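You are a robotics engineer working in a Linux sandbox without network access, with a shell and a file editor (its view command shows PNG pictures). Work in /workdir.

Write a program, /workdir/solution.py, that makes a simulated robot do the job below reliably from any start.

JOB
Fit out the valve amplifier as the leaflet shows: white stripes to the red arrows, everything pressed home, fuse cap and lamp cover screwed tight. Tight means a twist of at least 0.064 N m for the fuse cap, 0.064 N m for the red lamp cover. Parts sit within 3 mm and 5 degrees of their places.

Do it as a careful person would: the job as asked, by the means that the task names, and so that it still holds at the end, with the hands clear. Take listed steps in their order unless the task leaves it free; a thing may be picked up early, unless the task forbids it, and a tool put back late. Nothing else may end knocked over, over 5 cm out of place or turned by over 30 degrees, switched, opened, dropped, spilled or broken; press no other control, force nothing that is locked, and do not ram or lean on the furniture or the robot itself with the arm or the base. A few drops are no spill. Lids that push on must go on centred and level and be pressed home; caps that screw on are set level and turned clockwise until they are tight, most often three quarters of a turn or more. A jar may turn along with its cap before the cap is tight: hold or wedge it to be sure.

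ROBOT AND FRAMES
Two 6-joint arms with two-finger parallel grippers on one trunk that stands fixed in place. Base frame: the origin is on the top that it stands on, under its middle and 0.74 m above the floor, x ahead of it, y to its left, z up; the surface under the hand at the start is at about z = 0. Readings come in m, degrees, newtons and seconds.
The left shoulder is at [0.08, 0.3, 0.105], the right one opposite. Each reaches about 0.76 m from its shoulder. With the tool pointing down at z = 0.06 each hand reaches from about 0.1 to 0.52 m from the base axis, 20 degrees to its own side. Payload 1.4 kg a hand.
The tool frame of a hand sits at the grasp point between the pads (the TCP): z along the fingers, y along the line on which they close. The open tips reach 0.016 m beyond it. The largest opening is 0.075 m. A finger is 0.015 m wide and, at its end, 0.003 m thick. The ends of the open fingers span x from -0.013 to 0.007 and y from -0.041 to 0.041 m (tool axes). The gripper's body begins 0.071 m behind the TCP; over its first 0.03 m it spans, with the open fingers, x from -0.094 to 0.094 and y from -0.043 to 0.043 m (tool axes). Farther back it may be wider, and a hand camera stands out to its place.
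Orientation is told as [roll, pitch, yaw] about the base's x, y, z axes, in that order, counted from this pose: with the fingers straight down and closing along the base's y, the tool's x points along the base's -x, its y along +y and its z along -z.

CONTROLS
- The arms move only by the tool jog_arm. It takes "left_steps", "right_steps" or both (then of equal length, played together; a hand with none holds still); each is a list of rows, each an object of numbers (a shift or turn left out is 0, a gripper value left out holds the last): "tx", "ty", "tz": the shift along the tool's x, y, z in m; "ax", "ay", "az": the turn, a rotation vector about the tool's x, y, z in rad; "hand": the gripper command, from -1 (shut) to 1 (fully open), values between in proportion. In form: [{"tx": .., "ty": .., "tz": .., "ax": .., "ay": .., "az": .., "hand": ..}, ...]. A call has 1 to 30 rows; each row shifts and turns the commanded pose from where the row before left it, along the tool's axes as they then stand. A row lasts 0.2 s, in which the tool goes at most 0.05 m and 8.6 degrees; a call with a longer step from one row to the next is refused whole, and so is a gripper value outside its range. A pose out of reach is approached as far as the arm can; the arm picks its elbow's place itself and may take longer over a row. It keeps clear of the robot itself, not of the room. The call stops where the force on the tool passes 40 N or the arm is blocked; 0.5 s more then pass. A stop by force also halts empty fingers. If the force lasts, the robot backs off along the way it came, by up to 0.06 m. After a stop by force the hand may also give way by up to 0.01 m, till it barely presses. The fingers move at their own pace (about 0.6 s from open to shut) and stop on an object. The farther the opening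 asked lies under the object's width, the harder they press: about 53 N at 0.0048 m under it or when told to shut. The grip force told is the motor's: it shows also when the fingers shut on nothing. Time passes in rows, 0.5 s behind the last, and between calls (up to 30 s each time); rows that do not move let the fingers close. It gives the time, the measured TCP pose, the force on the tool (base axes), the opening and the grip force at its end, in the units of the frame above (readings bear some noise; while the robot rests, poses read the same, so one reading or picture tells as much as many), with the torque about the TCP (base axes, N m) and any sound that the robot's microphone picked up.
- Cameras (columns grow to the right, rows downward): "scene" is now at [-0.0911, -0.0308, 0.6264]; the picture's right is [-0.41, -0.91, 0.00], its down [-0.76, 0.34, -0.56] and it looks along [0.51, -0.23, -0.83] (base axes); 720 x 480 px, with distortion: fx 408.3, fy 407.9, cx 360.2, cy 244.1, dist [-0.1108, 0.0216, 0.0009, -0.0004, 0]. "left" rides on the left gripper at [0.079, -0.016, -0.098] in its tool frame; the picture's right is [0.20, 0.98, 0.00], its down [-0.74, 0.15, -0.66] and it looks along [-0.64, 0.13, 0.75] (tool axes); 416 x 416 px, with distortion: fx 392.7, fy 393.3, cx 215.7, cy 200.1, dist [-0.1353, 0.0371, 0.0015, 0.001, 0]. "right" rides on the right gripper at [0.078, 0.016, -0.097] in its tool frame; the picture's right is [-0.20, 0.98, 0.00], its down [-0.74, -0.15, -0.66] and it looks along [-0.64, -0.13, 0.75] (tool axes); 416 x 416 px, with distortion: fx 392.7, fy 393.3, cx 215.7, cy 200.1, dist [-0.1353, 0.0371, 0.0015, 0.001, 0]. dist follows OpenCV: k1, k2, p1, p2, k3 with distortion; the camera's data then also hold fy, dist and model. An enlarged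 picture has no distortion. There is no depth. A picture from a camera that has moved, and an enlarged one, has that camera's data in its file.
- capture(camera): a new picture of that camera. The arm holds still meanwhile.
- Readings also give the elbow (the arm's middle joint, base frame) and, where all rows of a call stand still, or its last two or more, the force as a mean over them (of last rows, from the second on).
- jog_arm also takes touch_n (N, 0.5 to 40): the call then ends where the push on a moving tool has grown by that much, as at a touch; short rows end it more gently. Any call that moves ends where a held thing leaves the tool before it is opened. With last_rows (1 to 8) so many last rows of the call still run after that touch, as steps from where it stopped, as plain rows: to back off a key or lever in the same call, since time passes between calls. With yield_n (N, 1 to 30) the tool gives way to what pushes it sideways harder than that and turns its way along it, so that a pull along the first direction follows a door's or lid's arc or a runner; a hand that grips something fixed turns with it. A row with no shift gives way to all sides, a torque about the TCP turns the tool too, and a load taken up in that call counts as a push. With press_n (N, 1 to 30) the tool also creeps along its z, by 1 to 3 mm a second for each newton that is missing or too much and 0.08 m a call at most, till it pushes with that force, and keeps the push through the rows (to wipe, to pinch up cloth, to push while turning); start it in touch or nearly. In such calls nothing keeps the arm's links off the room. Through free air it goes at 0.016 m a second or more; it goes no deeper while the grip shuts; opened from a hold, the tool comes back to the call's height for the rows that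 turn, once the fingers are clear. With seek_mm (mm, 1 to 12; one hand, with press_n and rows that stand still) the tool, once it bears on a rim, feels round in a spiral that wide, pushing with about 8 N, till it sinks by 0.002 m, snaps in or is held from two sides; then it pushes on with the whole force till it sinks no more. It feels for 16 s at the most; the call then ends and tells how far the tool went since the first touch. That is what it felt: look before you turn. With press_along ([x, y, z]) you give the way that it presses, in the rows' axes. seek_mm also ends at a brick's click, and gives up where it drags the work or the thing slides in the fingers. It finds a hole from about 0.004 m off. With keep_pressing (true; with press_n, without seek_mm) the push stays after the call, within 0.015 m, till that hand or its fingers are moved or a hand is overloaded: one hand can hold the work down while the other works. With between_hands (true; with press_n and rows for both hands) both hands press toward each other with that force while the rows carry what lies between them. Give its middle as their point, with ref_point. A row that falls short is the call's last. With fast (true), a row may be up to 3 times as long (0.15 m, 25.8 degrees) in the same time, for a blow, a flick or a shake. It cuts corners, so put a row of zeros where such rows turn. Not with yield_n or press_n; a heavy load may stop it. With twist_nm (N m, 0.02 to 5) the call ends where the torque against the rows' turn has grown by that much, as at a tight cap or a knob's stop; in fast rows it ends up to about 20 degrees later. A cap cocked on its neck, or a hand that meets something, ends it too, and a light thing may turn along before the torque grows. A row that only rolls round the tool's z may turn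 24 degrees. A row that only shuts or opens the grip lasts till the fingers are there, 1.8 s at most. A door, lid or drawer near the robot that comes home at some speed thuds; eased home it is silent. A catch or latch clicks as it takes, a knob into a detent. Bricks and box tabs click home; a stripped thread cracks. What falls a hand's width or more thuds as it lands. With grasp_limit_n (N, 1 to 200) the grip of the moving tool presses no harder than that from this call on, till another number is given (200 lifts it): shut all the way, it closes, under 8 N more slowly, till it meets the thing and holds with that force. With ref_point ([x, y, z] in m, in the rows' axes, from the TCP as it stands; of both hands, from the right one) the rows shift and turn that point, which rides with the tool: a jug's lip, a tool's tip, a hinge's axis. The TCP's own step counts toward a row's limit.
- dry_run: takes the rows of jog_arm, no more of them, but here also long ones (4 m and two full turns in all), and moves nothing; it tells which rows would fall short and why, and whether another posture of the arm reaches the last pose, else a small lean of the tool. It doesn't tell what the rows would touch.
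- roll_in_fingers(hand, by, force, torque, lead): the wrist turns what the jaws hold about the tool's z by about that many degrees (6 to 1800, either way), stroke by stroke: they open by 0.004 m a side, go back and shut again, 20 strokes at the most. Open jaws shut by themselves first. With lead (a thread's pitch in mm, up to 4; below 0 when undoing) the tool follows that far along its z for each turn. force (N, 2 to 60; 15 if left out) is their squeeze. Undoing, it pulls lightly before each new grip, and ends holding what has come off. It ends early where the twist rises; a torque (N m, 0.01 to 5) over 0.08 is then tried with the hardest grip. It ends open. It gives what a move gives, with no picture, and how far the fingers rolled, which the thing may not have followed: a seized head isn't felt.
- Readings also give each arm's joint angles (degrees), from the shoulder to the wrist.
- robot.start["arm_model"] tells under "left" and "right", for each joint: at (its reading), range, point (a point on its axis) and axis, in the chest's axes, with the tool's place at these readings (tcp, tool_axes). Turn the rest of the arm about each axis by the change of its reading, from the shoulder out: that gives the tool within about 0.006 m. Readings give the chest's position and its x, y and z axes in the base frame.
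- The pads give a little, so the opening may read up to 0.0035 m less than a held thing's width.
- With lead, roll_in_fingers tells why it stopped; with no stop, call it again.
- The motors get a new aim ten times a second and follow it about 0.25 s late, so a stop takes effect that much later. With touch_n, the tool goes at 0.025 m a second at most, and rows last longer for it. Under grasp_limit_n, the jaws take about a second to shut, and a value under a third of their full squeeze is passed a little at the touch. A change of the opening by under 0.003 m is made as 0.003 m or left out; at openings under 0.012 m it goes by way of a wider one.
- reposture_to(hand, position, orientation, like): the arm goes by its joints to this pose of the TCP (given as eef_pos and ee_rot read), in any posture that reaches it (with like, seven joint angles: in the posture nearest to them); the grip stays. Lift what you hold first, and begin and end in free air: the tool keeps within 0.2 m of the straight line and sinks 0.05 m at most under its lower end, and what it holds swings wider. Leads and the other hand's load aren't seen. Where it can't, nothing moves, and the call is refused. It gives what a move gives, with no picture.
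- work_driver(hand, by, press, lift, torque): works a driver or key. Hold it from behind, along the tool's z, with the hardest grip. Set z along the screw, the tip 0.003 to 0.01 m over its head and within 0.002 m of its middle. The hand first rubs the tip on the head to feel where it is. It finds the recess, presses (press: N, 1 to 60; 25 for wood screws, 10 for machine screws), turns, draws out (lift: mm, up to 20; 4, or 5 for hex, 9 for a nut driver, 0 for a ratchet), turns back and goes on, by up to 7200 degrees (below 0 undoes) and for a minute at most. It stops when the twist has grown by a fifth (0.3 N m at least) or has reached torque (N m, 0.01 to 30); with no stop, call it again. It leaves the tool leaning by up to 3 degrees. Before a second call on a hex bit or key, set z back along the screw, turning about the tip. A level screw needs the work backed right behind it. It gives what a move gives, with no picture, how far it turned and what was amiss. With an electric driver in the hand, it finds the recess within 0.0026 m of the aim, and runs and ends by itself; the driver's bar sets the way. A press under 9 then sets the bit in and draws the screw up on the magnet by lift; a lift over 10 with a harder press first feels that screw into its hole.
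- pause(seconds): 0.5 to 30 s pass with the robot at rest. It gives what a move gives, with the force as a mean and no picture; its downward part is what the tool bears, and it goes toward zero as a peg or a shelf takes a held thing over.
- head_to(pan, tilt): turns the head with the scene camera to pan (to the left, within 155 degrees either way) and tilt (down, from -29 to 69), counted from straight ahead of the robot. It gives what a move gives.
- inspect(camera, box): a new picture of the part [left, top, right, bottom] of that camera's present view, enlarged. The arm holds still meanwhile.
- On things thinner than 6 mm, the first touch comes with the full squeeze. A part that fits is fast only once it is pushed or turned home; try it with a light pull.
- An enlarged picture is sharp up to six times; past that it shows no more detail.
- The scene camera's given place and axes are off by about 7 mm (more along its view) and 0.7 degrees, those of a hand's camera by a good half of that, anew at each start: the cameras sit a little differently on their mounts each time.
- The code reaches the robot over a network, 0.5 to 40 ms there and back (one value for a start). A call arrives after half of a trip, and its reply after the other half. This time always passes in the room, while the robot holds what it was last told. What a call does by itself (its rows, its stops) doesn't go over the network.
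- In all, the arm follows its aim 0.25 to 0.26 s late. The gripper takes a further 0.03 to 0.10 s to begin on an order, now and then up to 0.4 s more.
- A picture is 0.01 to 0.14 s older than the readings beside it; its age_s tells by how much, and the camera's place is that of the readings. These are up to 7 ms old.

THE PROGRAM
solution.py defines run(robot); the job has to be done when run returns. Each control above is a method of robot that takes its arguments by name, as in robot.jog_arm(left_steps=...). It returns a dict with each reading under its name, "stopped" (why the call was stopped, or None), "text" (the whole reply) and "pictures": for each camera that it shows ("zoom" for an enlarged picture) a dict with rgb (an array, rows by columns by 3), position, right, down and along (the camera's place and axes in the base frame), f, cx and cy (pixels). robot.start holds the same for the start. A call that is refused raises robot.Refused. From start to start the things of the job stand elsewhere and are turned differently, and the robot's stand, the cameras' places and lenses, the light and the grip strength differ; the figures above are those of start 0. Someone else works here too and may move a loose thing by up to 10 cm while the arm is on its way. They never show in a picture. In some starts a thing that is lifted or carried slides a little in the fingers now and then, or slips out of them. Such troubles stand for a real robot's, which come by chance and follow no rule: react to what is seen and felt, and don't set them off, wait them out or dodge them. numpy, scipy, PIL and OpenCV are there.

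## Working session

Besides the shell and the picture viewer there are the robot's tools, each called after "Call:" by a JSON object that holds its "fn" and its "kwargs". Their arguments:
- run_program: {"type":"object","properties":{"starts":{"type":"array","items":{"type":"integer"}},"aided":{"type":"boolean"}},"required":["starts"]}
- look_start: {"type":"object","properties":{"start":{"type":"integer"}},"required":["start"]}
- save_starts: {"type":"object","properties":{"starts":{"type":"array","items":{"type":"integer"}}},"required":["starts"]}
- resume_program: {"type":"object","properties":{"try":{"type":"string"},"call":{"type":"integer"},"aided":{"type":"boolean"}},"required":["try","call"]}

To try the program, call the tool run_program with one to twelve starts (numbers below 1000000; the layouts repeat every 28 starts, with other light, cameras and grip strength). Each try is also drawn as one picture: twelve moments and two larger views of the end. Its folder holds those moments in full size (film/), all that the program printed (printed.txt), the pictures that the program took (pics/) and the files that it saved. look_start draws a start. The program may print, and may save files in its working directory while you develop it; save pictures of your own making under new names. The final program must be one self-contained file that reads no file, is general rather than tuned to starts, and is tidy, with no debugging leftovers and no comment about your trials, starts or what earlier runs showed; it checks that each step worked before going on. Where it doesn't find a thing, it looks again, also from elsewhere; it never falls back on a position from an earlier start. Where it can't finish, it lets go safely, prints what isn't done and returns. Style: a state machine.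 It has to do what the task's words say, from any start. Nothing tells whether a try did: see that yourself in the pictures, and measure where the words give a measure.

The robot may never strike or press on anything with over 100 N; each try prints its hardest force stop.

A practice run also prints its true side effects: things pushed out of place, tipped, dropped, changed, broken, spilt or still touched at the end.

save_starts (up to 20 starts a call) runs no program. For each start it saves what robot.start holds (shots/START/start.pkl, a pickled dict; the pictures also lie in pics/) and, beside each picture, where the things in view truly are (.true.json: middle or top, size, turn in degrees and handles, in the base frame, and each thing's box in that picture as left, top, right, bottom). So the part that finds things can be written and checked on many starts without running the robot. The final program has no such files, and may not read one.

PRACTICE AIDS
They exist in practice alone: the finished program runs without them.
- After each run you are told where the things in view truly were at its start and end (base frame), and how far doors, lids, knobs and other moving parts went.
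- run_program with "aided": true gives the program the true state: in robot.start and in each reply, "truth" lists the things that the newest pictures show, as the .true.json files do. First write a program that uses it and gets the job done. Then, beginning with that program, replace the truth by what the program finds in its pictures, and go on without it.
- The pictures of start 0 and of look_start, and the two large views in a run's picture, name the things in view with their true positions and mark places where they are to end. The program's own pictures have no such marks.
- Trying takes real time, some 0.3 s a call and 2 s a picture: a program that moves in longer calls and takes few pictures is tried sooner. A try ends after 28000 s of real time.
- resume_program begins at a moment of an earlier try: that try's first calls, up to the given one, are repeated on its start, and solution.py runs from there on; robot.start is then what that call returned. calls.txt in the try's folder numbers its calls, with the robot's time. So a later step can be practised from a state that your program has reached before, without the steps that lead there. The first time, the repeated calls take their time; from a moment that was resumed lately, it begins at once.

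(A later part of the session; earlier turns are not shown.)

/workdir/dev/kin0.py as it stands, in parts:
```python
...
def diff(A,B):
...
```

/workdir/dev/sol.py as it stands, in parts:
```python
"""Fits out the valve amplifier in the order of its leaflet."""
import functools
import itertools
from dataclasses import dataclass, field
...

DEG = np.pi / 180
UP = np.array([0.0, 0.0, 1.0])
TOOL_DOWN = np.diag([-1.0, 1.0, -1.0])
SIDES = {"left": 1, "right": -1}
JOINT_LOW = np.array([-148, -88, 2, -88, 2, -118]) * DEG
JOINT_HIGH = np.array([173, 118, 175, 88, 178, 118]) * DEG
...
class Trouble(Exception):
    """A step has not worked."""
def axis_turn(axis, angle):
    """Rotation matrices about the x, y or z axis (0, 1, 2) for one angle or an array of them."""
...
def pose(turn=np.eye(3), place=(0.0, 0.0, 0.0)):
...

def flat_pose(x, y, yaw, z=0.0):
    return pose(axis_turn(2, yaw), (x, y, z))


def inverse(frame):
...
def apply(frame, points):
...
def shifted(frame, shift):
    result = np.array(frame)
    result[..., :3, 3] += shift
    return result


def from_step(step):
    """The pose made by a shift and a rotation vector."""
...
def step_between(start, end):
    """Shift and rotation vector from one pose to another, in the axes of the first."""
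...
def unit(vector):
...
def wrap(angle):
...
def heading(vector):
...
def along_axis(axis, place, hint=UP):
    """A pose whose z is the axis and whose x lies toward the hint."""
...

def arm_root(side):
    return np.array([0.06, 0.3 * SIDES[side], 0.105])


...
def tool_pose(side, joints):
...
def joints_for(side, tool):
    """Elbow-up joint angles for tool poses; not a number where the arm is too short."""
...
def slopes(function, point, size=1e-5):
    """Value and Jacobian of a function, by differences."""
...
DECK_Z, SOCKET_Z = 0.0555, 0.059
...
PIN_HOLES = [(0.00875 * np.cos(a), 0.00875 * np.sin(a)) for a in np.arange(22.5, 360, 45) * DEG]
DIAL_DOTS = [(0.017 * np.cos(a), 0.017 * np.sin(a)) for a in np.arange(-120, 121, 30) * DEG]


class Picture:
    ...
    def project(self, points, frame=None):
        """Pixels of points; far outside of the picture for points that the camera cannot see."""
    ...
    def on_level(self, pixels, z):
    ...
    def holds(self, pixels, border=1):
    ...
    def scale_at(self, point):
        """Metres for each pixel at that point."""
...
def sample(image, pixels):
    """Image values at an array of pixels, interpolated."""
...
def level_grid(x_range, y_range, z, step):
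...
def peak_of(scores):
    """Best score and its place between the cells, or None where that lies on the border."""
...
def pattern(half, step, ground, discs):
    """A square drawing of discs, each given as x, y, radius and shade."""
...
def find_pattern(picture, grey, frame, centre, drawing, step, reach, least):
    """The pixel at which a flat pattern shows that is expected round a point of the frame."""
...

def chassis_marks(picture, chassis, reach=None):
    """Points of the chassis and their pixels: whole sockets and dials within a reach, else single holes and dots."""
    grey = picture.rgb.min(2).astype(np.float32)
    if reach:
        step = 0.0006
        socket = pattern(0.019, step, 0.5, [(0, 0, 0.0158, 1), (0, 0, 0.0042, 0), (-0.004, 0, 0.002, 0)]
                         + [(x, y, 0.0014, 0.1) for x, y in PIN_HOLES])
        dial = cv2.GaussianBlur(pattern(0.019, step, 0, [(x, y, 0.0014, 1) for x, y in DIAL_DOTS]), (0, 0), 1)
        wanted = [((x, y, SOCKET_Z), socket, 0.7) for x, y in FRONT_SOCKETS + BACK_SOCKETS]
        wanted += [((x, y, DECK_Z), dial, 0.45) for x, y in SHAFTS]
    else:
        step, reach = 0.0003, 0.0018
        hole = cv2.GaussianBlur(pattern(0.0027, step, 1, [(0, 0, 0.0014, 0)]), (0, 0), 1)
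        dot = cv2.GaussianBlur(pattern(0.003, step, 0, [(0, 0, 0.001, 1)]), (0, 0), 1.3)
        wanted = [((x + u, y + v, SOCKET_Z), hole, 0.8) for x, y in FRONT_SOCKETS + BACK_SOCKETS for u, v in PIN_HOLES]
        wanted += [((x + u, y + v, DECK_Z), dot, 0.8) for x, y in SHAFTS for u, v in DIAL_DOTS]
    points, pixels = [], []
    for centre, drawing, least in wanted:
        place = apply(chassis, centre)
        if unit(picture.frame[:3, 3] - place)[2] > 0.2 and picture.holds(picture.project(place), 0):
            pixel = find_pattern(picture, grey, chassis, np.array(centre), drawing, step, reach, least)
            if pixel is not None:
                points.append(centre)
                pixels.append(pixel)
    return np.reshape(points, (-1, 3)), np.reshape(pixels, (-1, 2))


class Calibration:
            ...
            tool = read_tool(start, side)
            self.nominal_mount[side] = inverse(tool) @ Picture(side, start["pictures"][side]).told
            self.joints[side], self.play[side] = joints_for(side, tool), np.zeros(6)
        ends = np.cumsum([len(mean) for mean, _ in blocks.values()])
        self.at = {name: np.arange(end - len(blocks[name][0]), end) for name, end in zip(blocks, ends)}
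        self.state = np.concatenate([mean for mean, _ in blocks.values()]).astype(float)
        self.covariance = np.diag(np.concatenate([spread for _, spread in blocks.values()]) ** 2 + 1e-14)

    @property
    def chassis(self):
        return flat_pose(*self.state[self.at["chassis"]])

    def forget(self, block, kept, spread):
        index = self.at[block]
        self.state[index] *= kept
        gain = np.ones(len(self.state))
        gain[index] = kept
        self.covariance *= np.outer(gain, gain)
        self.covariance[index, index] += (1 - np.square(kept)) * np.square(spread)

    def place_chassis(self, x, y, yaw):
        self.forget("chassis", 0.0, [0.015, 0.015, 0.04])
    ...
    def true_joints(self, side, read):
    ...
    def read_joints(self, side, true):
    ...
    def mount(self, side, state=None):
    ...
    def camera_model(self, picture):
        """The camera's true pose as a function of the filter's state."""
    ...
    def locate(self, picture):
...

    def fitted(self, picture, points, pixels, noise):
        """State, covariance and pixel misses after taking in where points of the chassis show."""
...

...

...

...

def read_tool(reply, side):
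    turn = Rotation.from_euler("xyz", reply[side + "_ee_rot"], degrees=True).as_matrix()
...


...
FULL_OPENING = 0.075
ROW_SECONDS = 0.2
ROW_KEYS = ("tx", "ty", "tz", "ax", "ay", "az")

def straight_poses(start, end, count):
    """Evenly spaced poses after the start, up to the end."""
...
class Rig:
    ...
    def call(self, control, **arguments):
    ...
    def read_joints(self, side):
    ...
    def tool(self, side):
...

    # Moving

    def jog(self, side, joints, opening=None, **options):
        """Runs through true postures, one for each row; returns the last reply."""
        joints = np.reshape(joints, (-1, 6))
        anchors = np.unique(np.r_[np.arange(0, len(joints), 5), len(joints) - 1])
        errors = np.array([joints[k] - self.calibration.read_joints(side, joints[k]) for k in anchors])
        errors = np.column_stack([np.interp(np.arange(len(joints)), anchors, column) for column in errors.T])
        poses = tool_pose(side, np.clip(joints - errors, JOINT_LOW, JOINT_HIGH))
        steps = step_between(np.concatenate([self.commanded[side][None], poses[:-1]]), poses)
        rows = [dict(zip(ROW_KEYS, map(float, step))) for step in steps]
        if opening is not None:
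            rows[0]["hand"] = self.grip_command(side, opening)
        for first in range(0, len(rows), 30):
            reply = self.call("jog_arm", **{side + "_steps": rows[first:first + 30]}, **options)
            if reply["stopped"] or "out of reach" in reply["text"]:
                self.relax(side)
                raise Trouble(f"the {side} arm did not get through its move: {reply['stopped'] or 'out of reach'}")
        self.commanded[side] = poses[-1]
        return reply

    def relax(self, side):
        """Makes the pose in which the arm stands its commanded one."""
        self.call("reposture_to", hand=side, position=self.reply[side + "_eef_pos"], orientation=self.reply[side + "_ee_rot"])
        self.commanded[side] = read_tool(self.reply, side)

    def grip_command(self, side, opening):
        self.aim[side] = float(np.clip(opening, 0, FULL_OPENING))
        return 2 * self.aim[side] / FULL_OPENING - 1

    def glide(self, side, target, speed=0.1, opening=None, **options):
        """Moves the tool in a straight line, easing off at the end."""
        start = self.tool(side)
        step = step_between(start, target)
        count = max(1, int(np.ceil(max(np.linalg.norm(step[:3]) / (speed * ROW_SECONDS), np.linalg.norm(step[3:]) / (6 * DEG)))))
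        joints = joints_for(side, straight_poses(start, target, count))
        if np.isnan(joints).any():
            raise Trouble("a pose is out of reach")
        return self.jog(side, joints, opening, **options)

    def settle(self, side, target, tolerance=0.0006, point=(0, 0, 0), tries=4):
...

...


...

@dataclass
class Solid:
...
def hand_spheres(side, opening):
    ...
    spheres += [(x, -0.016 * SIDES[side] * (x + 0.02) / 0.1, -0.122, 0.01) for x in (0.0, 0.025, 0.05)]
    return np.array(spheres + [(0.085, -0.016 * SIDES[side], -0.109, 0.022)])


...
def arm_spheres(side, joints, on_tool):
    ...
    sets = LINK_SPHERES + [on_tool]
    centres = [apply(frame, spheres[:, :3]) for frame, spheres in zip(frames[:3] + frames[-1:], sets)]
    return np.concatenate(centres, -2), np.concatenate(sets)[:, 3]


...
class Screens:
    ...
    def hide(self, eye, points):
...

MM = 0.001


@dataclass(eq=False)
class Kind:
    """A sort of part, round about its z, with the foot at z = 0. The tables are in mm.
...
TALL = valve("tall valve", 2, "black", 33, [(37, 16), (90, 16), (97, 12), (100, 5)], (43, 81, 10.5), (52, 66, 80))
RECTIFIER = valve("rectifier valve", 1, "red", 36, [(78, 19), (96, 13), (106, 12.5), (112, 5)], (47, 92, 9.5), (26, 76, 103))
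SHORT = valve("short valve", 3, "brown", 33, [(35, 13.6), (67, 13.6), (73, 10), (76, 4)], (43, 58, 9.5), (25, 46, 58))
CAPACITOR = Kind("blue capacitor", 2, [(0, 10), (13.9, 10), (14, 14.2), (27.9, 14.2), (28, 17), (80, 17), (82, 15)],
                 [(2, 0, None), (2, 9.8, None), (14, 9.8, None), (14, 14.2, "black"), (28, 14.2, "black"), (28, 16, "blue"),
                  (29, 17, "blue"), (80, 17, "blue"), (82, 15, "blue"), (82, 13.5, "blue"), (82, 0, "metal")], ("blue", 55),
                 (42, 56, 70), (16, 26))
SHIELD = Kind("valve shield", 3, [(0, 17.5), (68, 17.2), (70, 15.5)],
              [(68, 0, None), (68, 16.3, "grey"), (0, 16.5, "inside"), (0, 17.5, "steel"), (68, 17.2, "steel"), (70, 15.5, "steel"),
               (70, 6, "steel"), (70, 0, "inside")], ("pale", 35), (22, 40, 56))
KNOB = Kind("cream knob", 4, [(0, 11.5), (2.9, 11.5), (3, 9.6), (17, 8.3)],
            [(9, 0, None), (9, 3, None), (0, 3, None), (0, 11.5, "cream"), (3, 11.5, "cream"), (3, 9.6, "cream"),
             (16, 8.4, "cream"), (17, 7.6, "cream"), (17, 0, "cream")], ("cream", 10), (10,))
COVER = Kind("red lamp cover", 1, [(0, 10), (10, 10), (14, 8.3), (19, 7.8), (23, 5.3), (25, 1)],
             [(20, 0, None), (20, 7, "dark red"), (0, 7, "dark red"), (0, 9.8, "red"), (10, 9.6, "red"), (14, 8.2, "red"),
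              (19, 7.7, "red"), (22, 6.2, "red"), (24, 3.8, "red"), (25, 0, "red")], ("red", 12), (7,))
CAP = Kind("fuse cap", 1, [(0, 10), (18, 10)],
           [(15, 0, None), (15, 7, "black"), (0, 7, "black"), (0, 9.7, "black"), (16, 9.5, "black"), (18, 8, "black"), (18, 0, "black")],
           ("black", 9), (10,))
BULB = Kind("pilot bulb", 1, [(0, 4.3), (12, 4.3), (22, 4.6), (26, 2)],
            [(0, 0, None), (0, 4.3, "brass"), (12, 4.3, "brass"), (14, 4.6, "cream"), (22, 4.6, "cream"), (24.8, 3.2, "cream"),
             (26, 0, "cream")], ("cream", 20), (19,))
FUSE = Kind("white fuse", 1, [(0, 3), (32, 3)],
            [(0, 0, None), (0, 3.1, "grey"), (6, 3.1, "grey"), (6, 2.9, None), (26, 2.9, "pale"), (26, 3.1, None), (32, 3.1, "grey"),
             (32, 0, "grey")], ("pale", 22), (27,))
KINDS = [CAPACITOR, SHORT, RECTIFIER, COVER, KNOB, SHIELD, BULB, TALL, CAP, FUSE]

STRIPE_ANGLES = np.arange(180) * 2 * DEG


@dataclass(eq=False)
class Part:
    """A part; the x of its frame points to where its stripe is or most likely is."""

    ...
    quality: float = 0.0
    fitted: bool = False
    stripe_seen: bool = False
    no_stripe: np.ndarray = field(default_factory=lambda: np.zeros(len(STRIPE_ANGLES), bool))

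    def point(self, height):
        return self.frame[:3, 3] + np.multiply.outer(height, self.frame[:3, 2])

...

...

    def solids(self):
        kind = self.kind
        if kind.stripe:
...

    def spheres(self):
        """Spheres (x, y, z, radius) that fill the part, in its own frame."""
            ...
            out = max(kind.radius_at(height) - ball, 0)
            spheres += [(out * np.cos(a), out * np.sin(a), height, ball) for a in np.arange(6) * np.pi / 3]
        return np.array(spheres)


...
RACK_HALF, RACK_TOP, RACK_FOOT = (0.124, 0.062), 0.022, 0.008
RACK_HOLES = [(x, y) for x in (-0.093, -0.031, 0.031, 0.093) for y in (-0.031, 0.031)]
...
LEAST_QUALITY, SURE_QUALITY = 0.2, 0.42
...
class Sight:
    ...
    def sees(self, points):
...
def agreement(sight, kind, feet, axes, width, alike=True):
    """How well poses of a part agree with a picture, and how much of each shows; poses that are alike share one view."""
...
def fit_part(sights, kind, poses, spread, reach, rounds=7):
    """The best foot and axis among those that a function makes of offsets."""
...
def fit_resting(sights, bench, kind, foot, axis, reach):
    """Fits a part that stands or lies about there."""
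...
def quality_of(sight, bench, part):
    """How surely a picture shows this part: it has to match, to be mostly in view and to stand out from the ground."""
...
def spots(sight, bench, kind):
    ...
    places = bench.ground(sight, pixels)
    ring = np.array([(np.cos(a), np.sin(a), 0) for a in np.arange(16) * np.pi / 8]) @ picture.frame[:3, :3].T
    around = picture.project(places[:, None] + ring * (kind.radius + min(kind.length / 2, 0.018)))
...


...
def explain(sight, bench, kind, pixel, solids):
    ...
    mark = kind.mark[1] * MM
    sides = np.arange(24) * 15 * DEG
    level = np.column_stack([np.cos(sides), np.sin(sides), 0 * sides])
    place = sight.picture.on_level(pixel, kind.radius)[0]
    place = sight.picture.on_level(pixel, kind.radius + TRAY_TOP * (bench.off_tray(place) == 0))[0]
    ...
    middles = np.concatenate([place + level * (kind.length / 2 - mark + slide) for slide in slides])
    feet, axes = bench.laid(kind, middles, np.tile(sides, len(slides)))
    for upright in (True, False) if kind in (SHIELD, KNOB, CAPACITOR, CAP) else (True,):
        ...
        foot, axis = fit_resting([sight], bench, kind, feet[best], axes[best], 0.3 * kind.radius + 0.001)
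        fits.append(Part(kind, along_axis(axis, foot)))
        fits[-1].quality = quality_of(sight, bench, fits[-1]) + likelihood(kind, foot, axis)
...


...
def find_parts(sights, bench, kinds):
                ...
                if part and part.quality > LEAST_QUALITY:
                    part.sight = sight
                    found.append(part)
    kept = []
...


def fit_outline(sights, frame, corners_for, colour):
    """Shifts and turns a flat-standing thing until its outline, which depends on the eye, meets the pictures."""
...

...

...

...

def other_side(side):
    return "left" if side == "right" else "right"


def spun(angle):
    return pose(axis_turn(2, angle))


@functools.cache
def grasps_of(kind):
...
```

View /tmp/a.png

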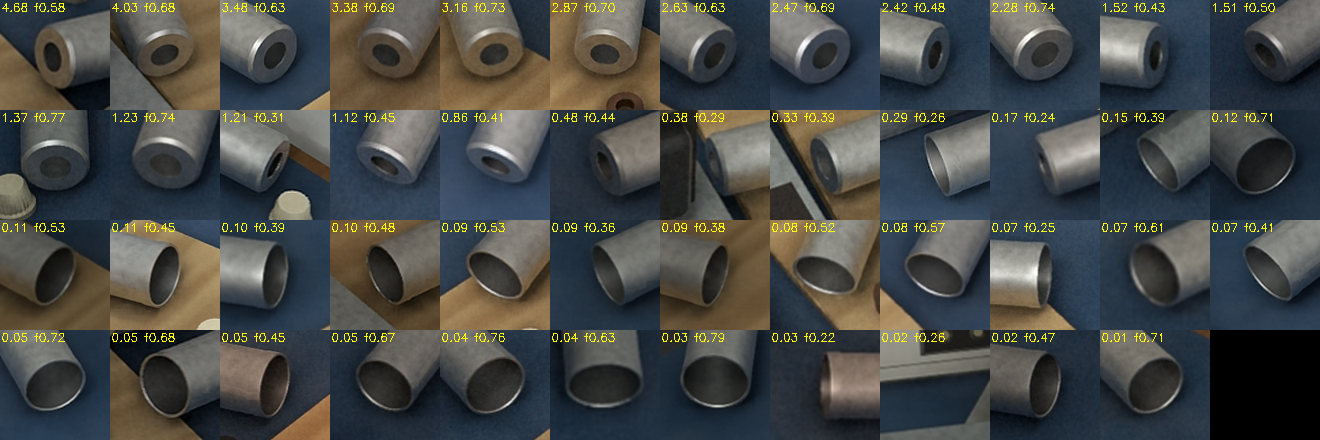

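```bash
cd /workdir; python3 - <<'E'
import re
def sub(f,a,b,n=1):
    s=open(f).read(); assert s.count(a)>=1,(f,a); open(f,'w').write(s.replace(a,b) if n==0 else s.replace(a,b,n))
f='src/10_geometry.py'
sub(f,'import functools\n','import enum\nimport functools\n')
sub(f,'''DEG = np.pi / 180
''','''DEG, MM = np.pi / 180, 0.001
''')
sub(f,'''def arm_root(side):''','''def circle(count):
    """Level unit vectors, evenly spread."""
    angles = np.arange(count) * 2 * np.pi / count
    return np.column_stack([np.cos(angles), np.sin(angles), 0 * angles])


def other_side(side):
    return "left" if side == "right" else "right"


def arm_root(side):''')
sub(f,'''def flat_pose(''','''def spun(angle):
    return pose(axis_turn(2, angle))


def flat_pose(''')
sub(f,'''    result = np.array(frame)
    result[..., :3, 3] += shift
    return result''','''    return pose(frame[..., :3, :3], frame[..., :3, 3] + shift)''')

f='src/20_calibration.py'
sub(f,'''DIAL_DOTS = [(0.017 * np.cos(a), 0.017 * np.sin(a)) for a in np.arange(-120, 121, 30) * DEG]
''','''DIAL_DOTS = [(0.017 * np.cos(a), 0.017 * np.sin(a)) for a in np.arange(-120, 121, 30) * DEG]
FINGERTIP = np.array([(5.6, 0.16, 15.2), (-4.7, 0.16, 15.2), (-31.7, 0.16, -12), (5.6, 7.4, -12), (5.6, 2.7, 15.2)]) * MM
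''')
sub(f,'def chassis_marks(picture, chassis, reach=None):','def chassis_marks(picture, chassis, screens, reach=None):')
sub(f,'''    for centre, drawing, least in wanted:
        place = apply(chassis, centre)
        if unit(picture.frame[:3, 3] - place)[2] > 0.2 and picture.holds(picture.project(place), 0):
            pixel = find_pattern(picture, grey, chassis, np.array(centre), drawing, step, reach, least)
            if pixel is not None:
                points.append(centre)
                pixels.append(pixel)
''','''    eye, places = picture.frame[:3, 3], apply(chassis, [centre for centre, _, _ in wanted]) + 0.002 * UP
    shows = (unit(eye - places)[:, 2] > 0.2) & picture.holds(picture.project(places), 0) & ~screens.hide(eye, places)
    for centre, drawing, least in itertools.compress(wanted, shows):
        pixel = find_pattern(picture, grey, chassis, np.array(centre), drawing, step, reach, least)
        if pixel is not None:
            points.append(centre)
            pixels.append(pixel)
''')
s=open(f).read(); a=s.index('    def fitted(self'); b=s.index('def read_tool')
s=s[:a]+'''    def fitted(self, picture, camera, points, pixels, noise):
        """State, covariance and pixel misses after taking in where points show; camera gives its pose among them for a state."""
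        used = np.concatenate([index for name, index in self.at.items() if name.startswith((picture.camera, "chassis"))])
        state, weights = self.state.copy(), np.ones(len(points))
        for turn in range(4):
            frame = camera(state)
            if turn < 2:
                moves = np.zeros((6, len(state)))
                moves[:, used] = step_between(frame, np.array([camera(state + 1e-5 * e) for e in np.eye(len(state))[used]])).T / 1e-5
            expected, pixel_slopes = slopes(lambda step: picture.project(points, frame @ from_step(step)), np.zeros(6))
            misses = np.linalg.norm(pixels - expected, axis=1)
            if turn:
                weights = 1 / (1 + (misses / (2.5 * noise)) ** 2) ** 2
            scale = (np.sqrt(weights) / noise)[:, None]
            rows, triangle = np.linalg.qr((pixel_slopes * scale[..., None]).reshape(-1, 6))
            measure = triangle @ moves
            gain = np.linalg.solve(measure @ self.covariance @ measure.T + np.eye(len(measure)), measure @ self.covariance).T
            state = self.state + gain @ (rows.T @ ((pixels - expected) * scale).ravel() + measure @ (state - self.state))
        covariance = self.covariance - gain @ measure @ self.covariance
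        return state, (covariance + covariance.T) / 2, misses

    def take_in(self, picture, screens, reach=None):
        """Refines the calibration from a picture of the chassis; returns how many marks agree."""
        camera = self.camera_model(picture)

        def over_chassis(state):
            return inverse(flat_pose(*state[self.at["chassis"]])) @ camera(state)

        self.locate(picture)
        chassis, count = self.chassis, 0
        scale = picture.scale_at(chassis[:3, 3] + UP * DECK_Z)
        for search in ([reach, 0.004] if reach else []):
            points, pixels = chassis_marks(picture, chassis, screens, search)
            if len(points) < 2:
                break
            state = self.fitted(picture, over_chassis, points, pixels, max(0.0008 / scale, 0.5))[0]
            picture.frame, chassis = camera(state), flat_pose(*state[self.at["chassis"]])
        points, pixels = chassis_marks(picture, chassis, screens)
        if len(points) >= 5:
            noise = max(0.00015 / scale, 0.35)
            state, covariance, misses = self.fitted(picture, over_chassis, points, pixels, noise)
            count = int(np.sum(misses < 2.5 * noise))
            if count >= max(5, 0.6 * len(points)):
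                self.state, self.covariance = state, covariance
            else:
                count = 0
        self.locate(picture)
        return count

    def take_in_fingertips(self, pictures, opening):
        """Refines a hand camera's mount from the open fingers, which are dark in all of its pictures."""
        lens, side, half, reach = pictures[0], pictures[0].camera, 26, 14
        shade = np.minimum(np.max([picture.rgb.max(2) for picture in pictures], 0), 110).astype(np.float32)
        state, covariance = self.state, self.covariance
        for _ in range(2):
            tips, pixels = [], []
            for outline in ((FINGERTIP + (0, opening / 2, 0)) * (1, sign, 1) for sign in (-1, 1)):
                corners = lens.project(outline, self.mount(side, state))
                centre = np.round(corners[0] + (0, 15))
                drawing = np.full((8 * (2 * half + 1),) * 2, 255, np.uint8)
                cv2.fillPoly(drawing, [np.round(8 * (corners - centre + half) + 3.5).astype(np.int32)], 0)
                drawing = cv2.resize(drawing, None, fx=1 / 8, fy=1 / 8, interpolation=cv2.INTER_AREA).astype(np.float32)
                patch = cv2.getRectSubPix(shade, (2 * (half + reach) + 1,) * 2, tuple(centre))
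                found = peak_of(cv2.matchTemplate(patch, drawing, cv2.TM_CCOEFF_NORMED))
                if found and found[0] > 0.85:
                    tips.append(outline[0])
                    pixels.append(corners[0] + found[1][::-1] - reach)
            if len(tips) < 2:
                return False
            state, covariance, _ = self.fitted(lens, functools.partial(self.mount, side), np.array(tips), np.array(pixels), 0.6)
        self.state, self.covariance = state, covariance
        return True

    def fix_chassis(self):
        """From now on the chassis is where it is now thought to be, and all else is told against it."""
        index = self.at["chassis"]
        shared = self.covariance[:, index]
        self.covariance = self.covariance - shared @ np.linalg.solve(shared[index], shared.T) + 1e-14 * np.eye(len(self.state))


'''+s[b:]
open(f,'w').write(s)

f='src/30_rig.py'
s=open(f).read(); a=s.index('    # Moving')
s=s[:a]+'''    # Moving

    def jog(self, side, joints, opening=None, **options):
        """Runs through true postures, one for each row. The fingers narrow in the first row or widen in the last."""
        joints = np.reshape(joints, (-1, 6))
        if np.isnan(joints).any():
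            raise Trouble("a pose is out of reach")
        anchors = np.unique(np.r_[np.arange(0, len(joints), 5), len(joints) - 1])
        errors = np.array([joints[k] - self.calibration.read_joints(side, joints[k]) for k in anchors])
        errors = np.column_stack([np.interp(np.arange(len(joints)), anchors, column) for column in errors.T])
        poses = tool_pose(side, np.clip(joints - errors, JOINT_LOW, JOINT_HIGH))
        steps = step_between(np.concatenate([self.commanded[side][None], poses[:-1]]), poses)
        rows = [dict(zip(ROW_KEYS, map(float, step))) for step in steps]
        if opening is not None:
            row = rows[0 if opening < self.aim[side] else -1]
            row["hand"] = self.grip_command(side, opening)
        for first in range(0, len(rows), 30):
            reply = self.call("jog_arm", **{side + "_steps": rows[first:first + 30]}, **options)
            if reply["stopped"] or "out of reach" in reply["text"]:
                self.relax(side)
                raise Trouble(f"the {side} arm did not get through its move: {reply['stopped'] or 'out of reach'}")
        self.commanded[side] = poses[-1]
        return reply

    def relax(self, side):
        """Makes the pose in which the arm stands its commanded one."""
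        self.call("reposture_to", hand=side, position=self.reply[side + "_eef_pos"], orientation=self.reply[side + "_ee_rot"])
        self.commanded[side] = read_tool(self.reply, side)

    def grip_command(self, side, opening):
        self.aim[side] = float(np.clip(opening, 0, FULL_OPENING))
        return 2 * self.aim[side] / FULL_OPENING - 1

    def set_fingers(self, side, opening, squeeze=200.0):
        self.call("jog_arm", **{side + "_steps": [{"hand": self.grip_command(side, opening)}]}, grasp_limit_n=squeeze)

    def glide(self, side, target, speed=0.08, lead=0.0):
        """Moves the tool in a straight line; the lead is added to the joints to make up for their lag."""
        start = self.tool(side)
        step = step_between(start, target)
        count = int(np.ceil(max(np.linalg.norm(step[:3]) / (speed * ROW_SECONDS), np.linalg.norm(step[3:]) / (6 * DEG), 1)))
        return self.jog(side, joints_for(side, straight_poses(start, target, count)) + lead)

    def lead_toward(self, side, target):
        """By how much the joints have to be told past a pose to get there."""
        return JOINT_LAG * np.clip((joints_for(side, target) - self.joints(side)) / JOINT_LAG, -1, 1)

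    def push(self, side, point, force):
        """Bends the soft arm so that a point of the tool pushes straight down; returns the reply."""
        joints = self.joints(side)
        leverage = slopes(lambda posture: apply(tool_pose(side, posture), point), joints)[1]
        bend = leverage.T @ (-UP * force) / STIFFNESS
        told = self.calibration.true_joints(side, joints_for(side, self.commanded[side]))
        return self.jog(side, told + np.array([0.4, 0.75, 1, 1])[:, None] * (joints + bend - told))

    def ease(self, side):
        """Takes the push off the arm."""
        told = self.calibration.true_joints(side, joints_for(side, self.commanded[side]))
        self.jog(side, np.linspace(told, self.joints(side), 3)[1:])


class Descent:
    """Brings a point of the tool exactly over a place and lowers it from there.

    Friction leaves each joint short of its aim by a steady amount if it always comes from
    the same side, so each approach starts a little higher and learns from the one before.
    """

    def __init__(self, rig, side, point, target):
        self.rig, self.side, self.point, self.target = rig, side, point, target
        run_up = joints_for(side, shifted(target, 0.007 * UP)) - joints_for(side, target)
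        self.run_up = np.copysign(np.maximum(abs(run_up), 0.7 * DEG), run_up)
        self.lead = -JOINT_LAG * np.sign(self.run_up)

    def miss(self):
        return apply(self.rig.tool(self.side), self.point) - apply(self.target, self.point)

    def hover_at(self, target, tolerance):
        self.target, goal = target, joints_for(self.side, target)
        for _ in range(4):
            self.rig.jog(self.side, [goal + self.run_up] * 2 + [goal + share * self.run_up + self.lead for share in (0.4, 0)])
            self.lead = np.clip(self.lead + goal - self.rig.joints(self.side), -4 * JOINT_LAG, 4 * JOINT_LAG)
            if np.linalg.norm(self.miss()[:2]) < tolerance:
                return

    def sink(self, depth, speed=0.02):
        """Goes down by so much; returns how far the point has stayed above that."""
        start, self.target = self.target, shifted(self.target, -depth * UP)
        poses = straight_poses(start, self.target, int(np.ceil(max(abs(depth) / (speed * ROW_SECONDS), 1))))
        self.rig.jog(self.side, joints_for(self.side, poses) + self.lead)
        return self.miss()[2]
'''
s=s.replace('''ROW_KEYS = (''','''JOINT_LAG = 0.3 * DEG
STIFFNESS = np.array([85.0, 85.0, 85.0, 12.0, 12.0, 12.0])
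ROW_KEYS = (''')
open(f,'w').write(s)

f='src/40_space.py'
sub(f,'''    centres = [apply(frame, spheres[:, :3]) for frame, spheres in zip(frames[:3] + frames[-1:], sets)]
    return np.concatenate(centres, -2), np.concatenate(sets)[:, 3]''','''    centres = [apply(frame, spheres[..., :3]) for frame, spheres in zip(frames[:3] + frames[-1:], sets)]
    return np.concatenate(centres, -2), np.concatenate([spheres[..., 3].ravel()[:spheres.shape[-2]] for spheres in sets])''')
sub(f,'''    return np.array(spheres + [(0.085, -0.016 * SIDES[side], -0.109, 0.022)])''','''    return np.array(spheres + [(0.085, -0.016 * SIDES[side], -0.109, 0.022)])''')

f='src/50_parts.py'
sub(f,'''MM = 0.001


@dataclass''','''@dataclass''')
sub(f,"(70, 6, \"steel\"), (70, 0, \"inside\")]","(70, 7.5, \"steel\"), (70, 0, \"inside\")]")
sub(f,'''KINDS = [CAPACITOR, SHORT, RECTIFIER, COVER, KNOB, SHIELD, BULB, TALL, CAP, FUSE]
''','''KINDS = [CAPACITOR, SHORT, RECTIFIER, COVER, KNOB, SHIELD, BULB, TALL, CAP, FUSE]

FUSE_POST = Kind("fuse holder", 1, [(0, 9.5), (24, 6.6)],
                 [(0, 9.5, None), (17.5, 9.5, "black"), (17.5, 6.6, "black"), (23, 6.6, None), (24, 6.2, "steel"), (24, 3.5, "steel"),
                  (24, 0, "black")], None, ())
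LAMP_POST = Kind("lamp holder", 1, [(0, 9.5), (12, 6.5)],
                 [(0, 9.5, None), (6, 9.5, "steel"), (6, 6.5, "steel"), (12, 6.5, "steel"), (12, 0, "steel")], None, ())
''')
sub(f,'''    fitted: bool = False
    stripe_seen''','''    fitted: bool = False
    oriented: bool = False
    safe: bool = False
    setbacks: int = 0
    stripe_seen''')
sub(f,'''    def solids(self):
        kind = self.kind''','''    def move_to(self, foot, axis):
        """Takes a new pose and keeps the spin, unless the part is turned end for end."""
        if axis @ self.frame[:3, 2] > 0:
            self.frame = along_axis(axis, foot, self.frame[:3, 0])
        else:
            self.frame, self.stripe_seen, self.no_stripe = resting_frame(foot, axis), False, np.zeros_like(self.no_stripe)

    def solids(self):
        kind = self.kind''')
sub(f,'''@dataclass(eq=False)
class Part:''','''def resting_frame(foot, axis):
    """A frame for a part that has just been found: the raised stripe of a lying valve is mostly to one side."""
    return along_axis(axis, foot, (-1, 0, 0) if abs(axis[2]) > 0.8 else np.cross(UP, axis))


@dataclass(eq=False)
class Part:''')
sub(f,'''    def solids(self):
        kind = self.kind''','''    @property
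    def in_rack(self):
        return bool(self.kind.stripe) and self.stands and abs(self.frame[2, 3] - RACK_FOOT) < 0.006

    def solids(self):
        kind = self.kind''')
sub(f,'''            spheres += [(out * np.cos(a), out * np.sin(a), height, ball) for a in np.arange(6) * np.pi / 3]
        return np.array(spheres)
''','''            spheres += [(out * x, out * y, height, ball) for x, y, _ in circle(6)]
        return np.array(spheres)
''')

f='src/60_vision.py'
sub(f,'fits.append(Part(kind, along_axis(axis, foot)))','fits.append(Part(kind, resting_frame(foot, axis)))')
sub(f,'''                    part.sight = sight
''','')
sub(f,"np.array([(np.cos(a), np.sin(a), 0) for a in np.arange(16) * np.pi / 8]) @ picture","circle(16) @ picture")
sub(f,'''    sides = np.arange(24) * 15 * DEG
    level = np.column_stack([np.cos(sides), np.sin(sides), 0 * sides])
''','''    level = circle(24)
''')
sub(f,'np.tile(sides, len(slides))','np.tile(heading(level), len(slides))')
sub(f,'''def fit_outline(''','''def refit(sight, bench, part):
    """Fits a resting part anew, either way round if that is still in doubt; returns how surely it shows."""
    kind, foot, axis = part.kind, part.frame[:3, 3], part.frame[:3, 2]
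    starts = [(foot, axis)] + ([] if part.oriented or part.stands else [(part.point(kind.length), -axis)])
    fits = []
    for foot, axis in starts:
        for reach in (min(0.004 + 0.2 * kind.radius, 0.007), 0.0015):
            foot, axis = fit_resting([sight], bench, kind, foot, axis, reach)
        fits.append((quality_of(sight, bench, Part(kind, along_axis(axis, foot))), foot, axis))
    fits.sort(key=lambda fit: -fit[0])
    quality, foot, axis = fits[0]
    if quality > LEAST_QUALITY:
        part.move_to(foot, axis)
        part.oriented |= kind is not SHIELD and (len(fits) == 1 or quality - fits[1][0] > 0.04)
        study(sight, part)
    return quality


def study(sight, part):
    """Learns what a picture tells of a valve's stripe or of a shield's closed end."""
    if part.kind.stripe:
        find_stripe(sight, part)
    if part.kind is SHIELD and not part.oriented:
        find_closed_end(sight, part)


def find_stripe(sight, part):
    """Turns a valve's frame to its stripe, or to where that can still be; returns whether it shows."""
    ring, step = circle(len(STRIPE_ANGLES)) @ part.frame[:3, :3].T, STRIPE_ANGLES[1]
    points = part.point(np.linspace(*part.kind.stripe, 9) * MM)[:, None] + 0.0143 * ring
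    shows = sight.sees(points)
    facing = np.where(shows.sum(0) >= 5, ring @ unit(sight.eye - points.mean((0, 1))), 0.0)
    white = sample(sight.rgb, sight.picture.project(points)).min(-1)
    ridges = np.ma.median(np.ma.array(white - np.maximum(np.roll(white, 4, 1), np.roll(white, -4, 1)), mask=~shows), 0).filled(0)
    ridges = np.where(facing > 0.25, ridges, 0.0)
    best = np.argmax(ridges)
    found = ridges[best] > 30
    if found:
        offsets = np.arange(-4, 5)
        weights = np.maximum(ridges.take(best + offsets, mode="wrap") - ridges[best] / 3, 0)
        turn, part.stripe_seen = best + offsets @ weights / weights.sum(), True
        part.no_stripe[:] = False
    else:
        bare = facing > 0.45
        part.no_stripe = bare if np.all(part.no_stripe | bare) else part.no_stripe | bare
        turn = 0
        if part.no_stripe[0]:
            apart = abs(wrap(STRIPE_ANGLES[:, None] - STRIPE_ANGLES[part.no_stripe])).min(1)
            turn, part.stripe_seen = np.argmax(apart), False
            part.no_stripe = np.roll(part.no_stripe, -turn)
    part.frame = part.frame @ spun(turn * step)
    return found


def find_closed_end(sight, part):
    """Puts a shield the right way round if its nearer end shows: the closed one has a small hole."""
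    facing = unit(sight.eye - part.middle) @ part.frame[:3, 2]
    face = part.frame @ pose(place=(0, 0, SHIELD.length * (facing > 0)))
    if abs(facing) < 0.35 or not sight.sees(apply(face, 0.011 * circle(8) + 0.001 * np.sign(facing) * UP)).all():
        return
    centres = level_grid((-0.008, 0.008), (-0.008, 0.008), 0.0, 0.0007).reshape(-1, 1, 3)
    rings = [sample(sight.tones, sight.picture.project(apply(face, centres + radius * circle(20)))) for radius in (0.0038, 0.0061, 0.0087, 0.011)]
    inner, rim, outer = np.linalg.norm(np.diff(rings, axis=0), axis=-1)
    hole = np.percentile(rim - np.maximum(inner, outer), 35, axis=1).max()
    if not 0.2 < hole < 0.5:
        if (hole > 0.3) != (facing > 0):
            part.move_to(part.point(SHIELD.length), -part.frame[:3, 2])
        part.oriented = True


def fit_held(sights, part, tool, slide):
    """Fits a part between the fingers, where it may have slid by about so much; returns how well it then agrees."""
    foot, axis, across = part.frame[:3, 3], part.frame[:3, 2], tool[:3, 1]
    pinch = (apply(tool, (0, 0, 0.01)) - foot) @ axis
    ways = along_axis(axis, foot, across)[:3, :3].T
    swing = min(2.5 * slide / part.kind.length, 0.15)

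    def poses(offsets):
        axes = unit(axis + offsets[:, 3:] @ ways[:2])
        return foot + pinch * (axis - axes) + offsets[:, :3] @ ways, axes

    foot, axis = fit_part(sights, part.kind, poses, np.array([0.0007, slide / 2, slide, 0.015, swing]), slide / 2, 9)
    part.move_to(foot, axis)
    score, shown = agreement(sights[0], part.kind, foot[None], axis[None], 0.0006)
    return float(score[0] / max(shown[0], 0.3))


def rack_holes(sight, rack, reach):
    """Where the holes of the rack that show were expected, and where they are."""
    grey, drawing = sight.rgb[..., 0], pattern(0.0145, 0.0006, 1, [(0, 0, 0.0105, 0)])
    expected, found = [], []
    for hole in np.insert(RACK_HOLES, 2, RACK_TOP, axis=1):
        rim = apply(rack, hole + 0.012 * circle(8) + 0.002 * UP)
        if sight.sees(rim).sum() >= 7 and unit(sight.eye - rim[0])[2] > 0.3:
            pixel = find_pattern(sight.picture, grey, rack, hole, drawing, 0.0006, reach, 0.8)
            if pixel is not None:
                expected.append(apply(rack, hole))
                found.append(sight.picture.on_level(pixel, RACK_TOP)[0])
    return np.reshape(expected, (-1, 3)), np.reshape(found, (-1, 3))


def fit_rack(sight, rack, reach):
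    """The rack's pose from its holes, and how many of them show; it is turned only by four or more."""
    expected, found = rack_holes(sight, rack, reach)
    if not len(found):
        return rack, 0
    before, after = expected - expected.mean(0), found - found.mean(0)
    turn = np.arctan2(np.cross(before, after)[:, 2].sum(), np.sum(before * after)) if len(found) >= 4 else 0.0
    return pose(axis_turn(2, turn), found.mean(0)) @ shifted(rack, -expected.mean(0)), len(found)


def fit_outline(''')
sub('src/70_plan.py','''def other_side(side):
    return "left" if side == "right" else "right"


def spun(angle):
    return pose(axis_turn(2, angle))


''','')
E
cat src/*.py > dev/sol.py; cd dev; python3 -c "import sol"
```

```text
(no output)
```

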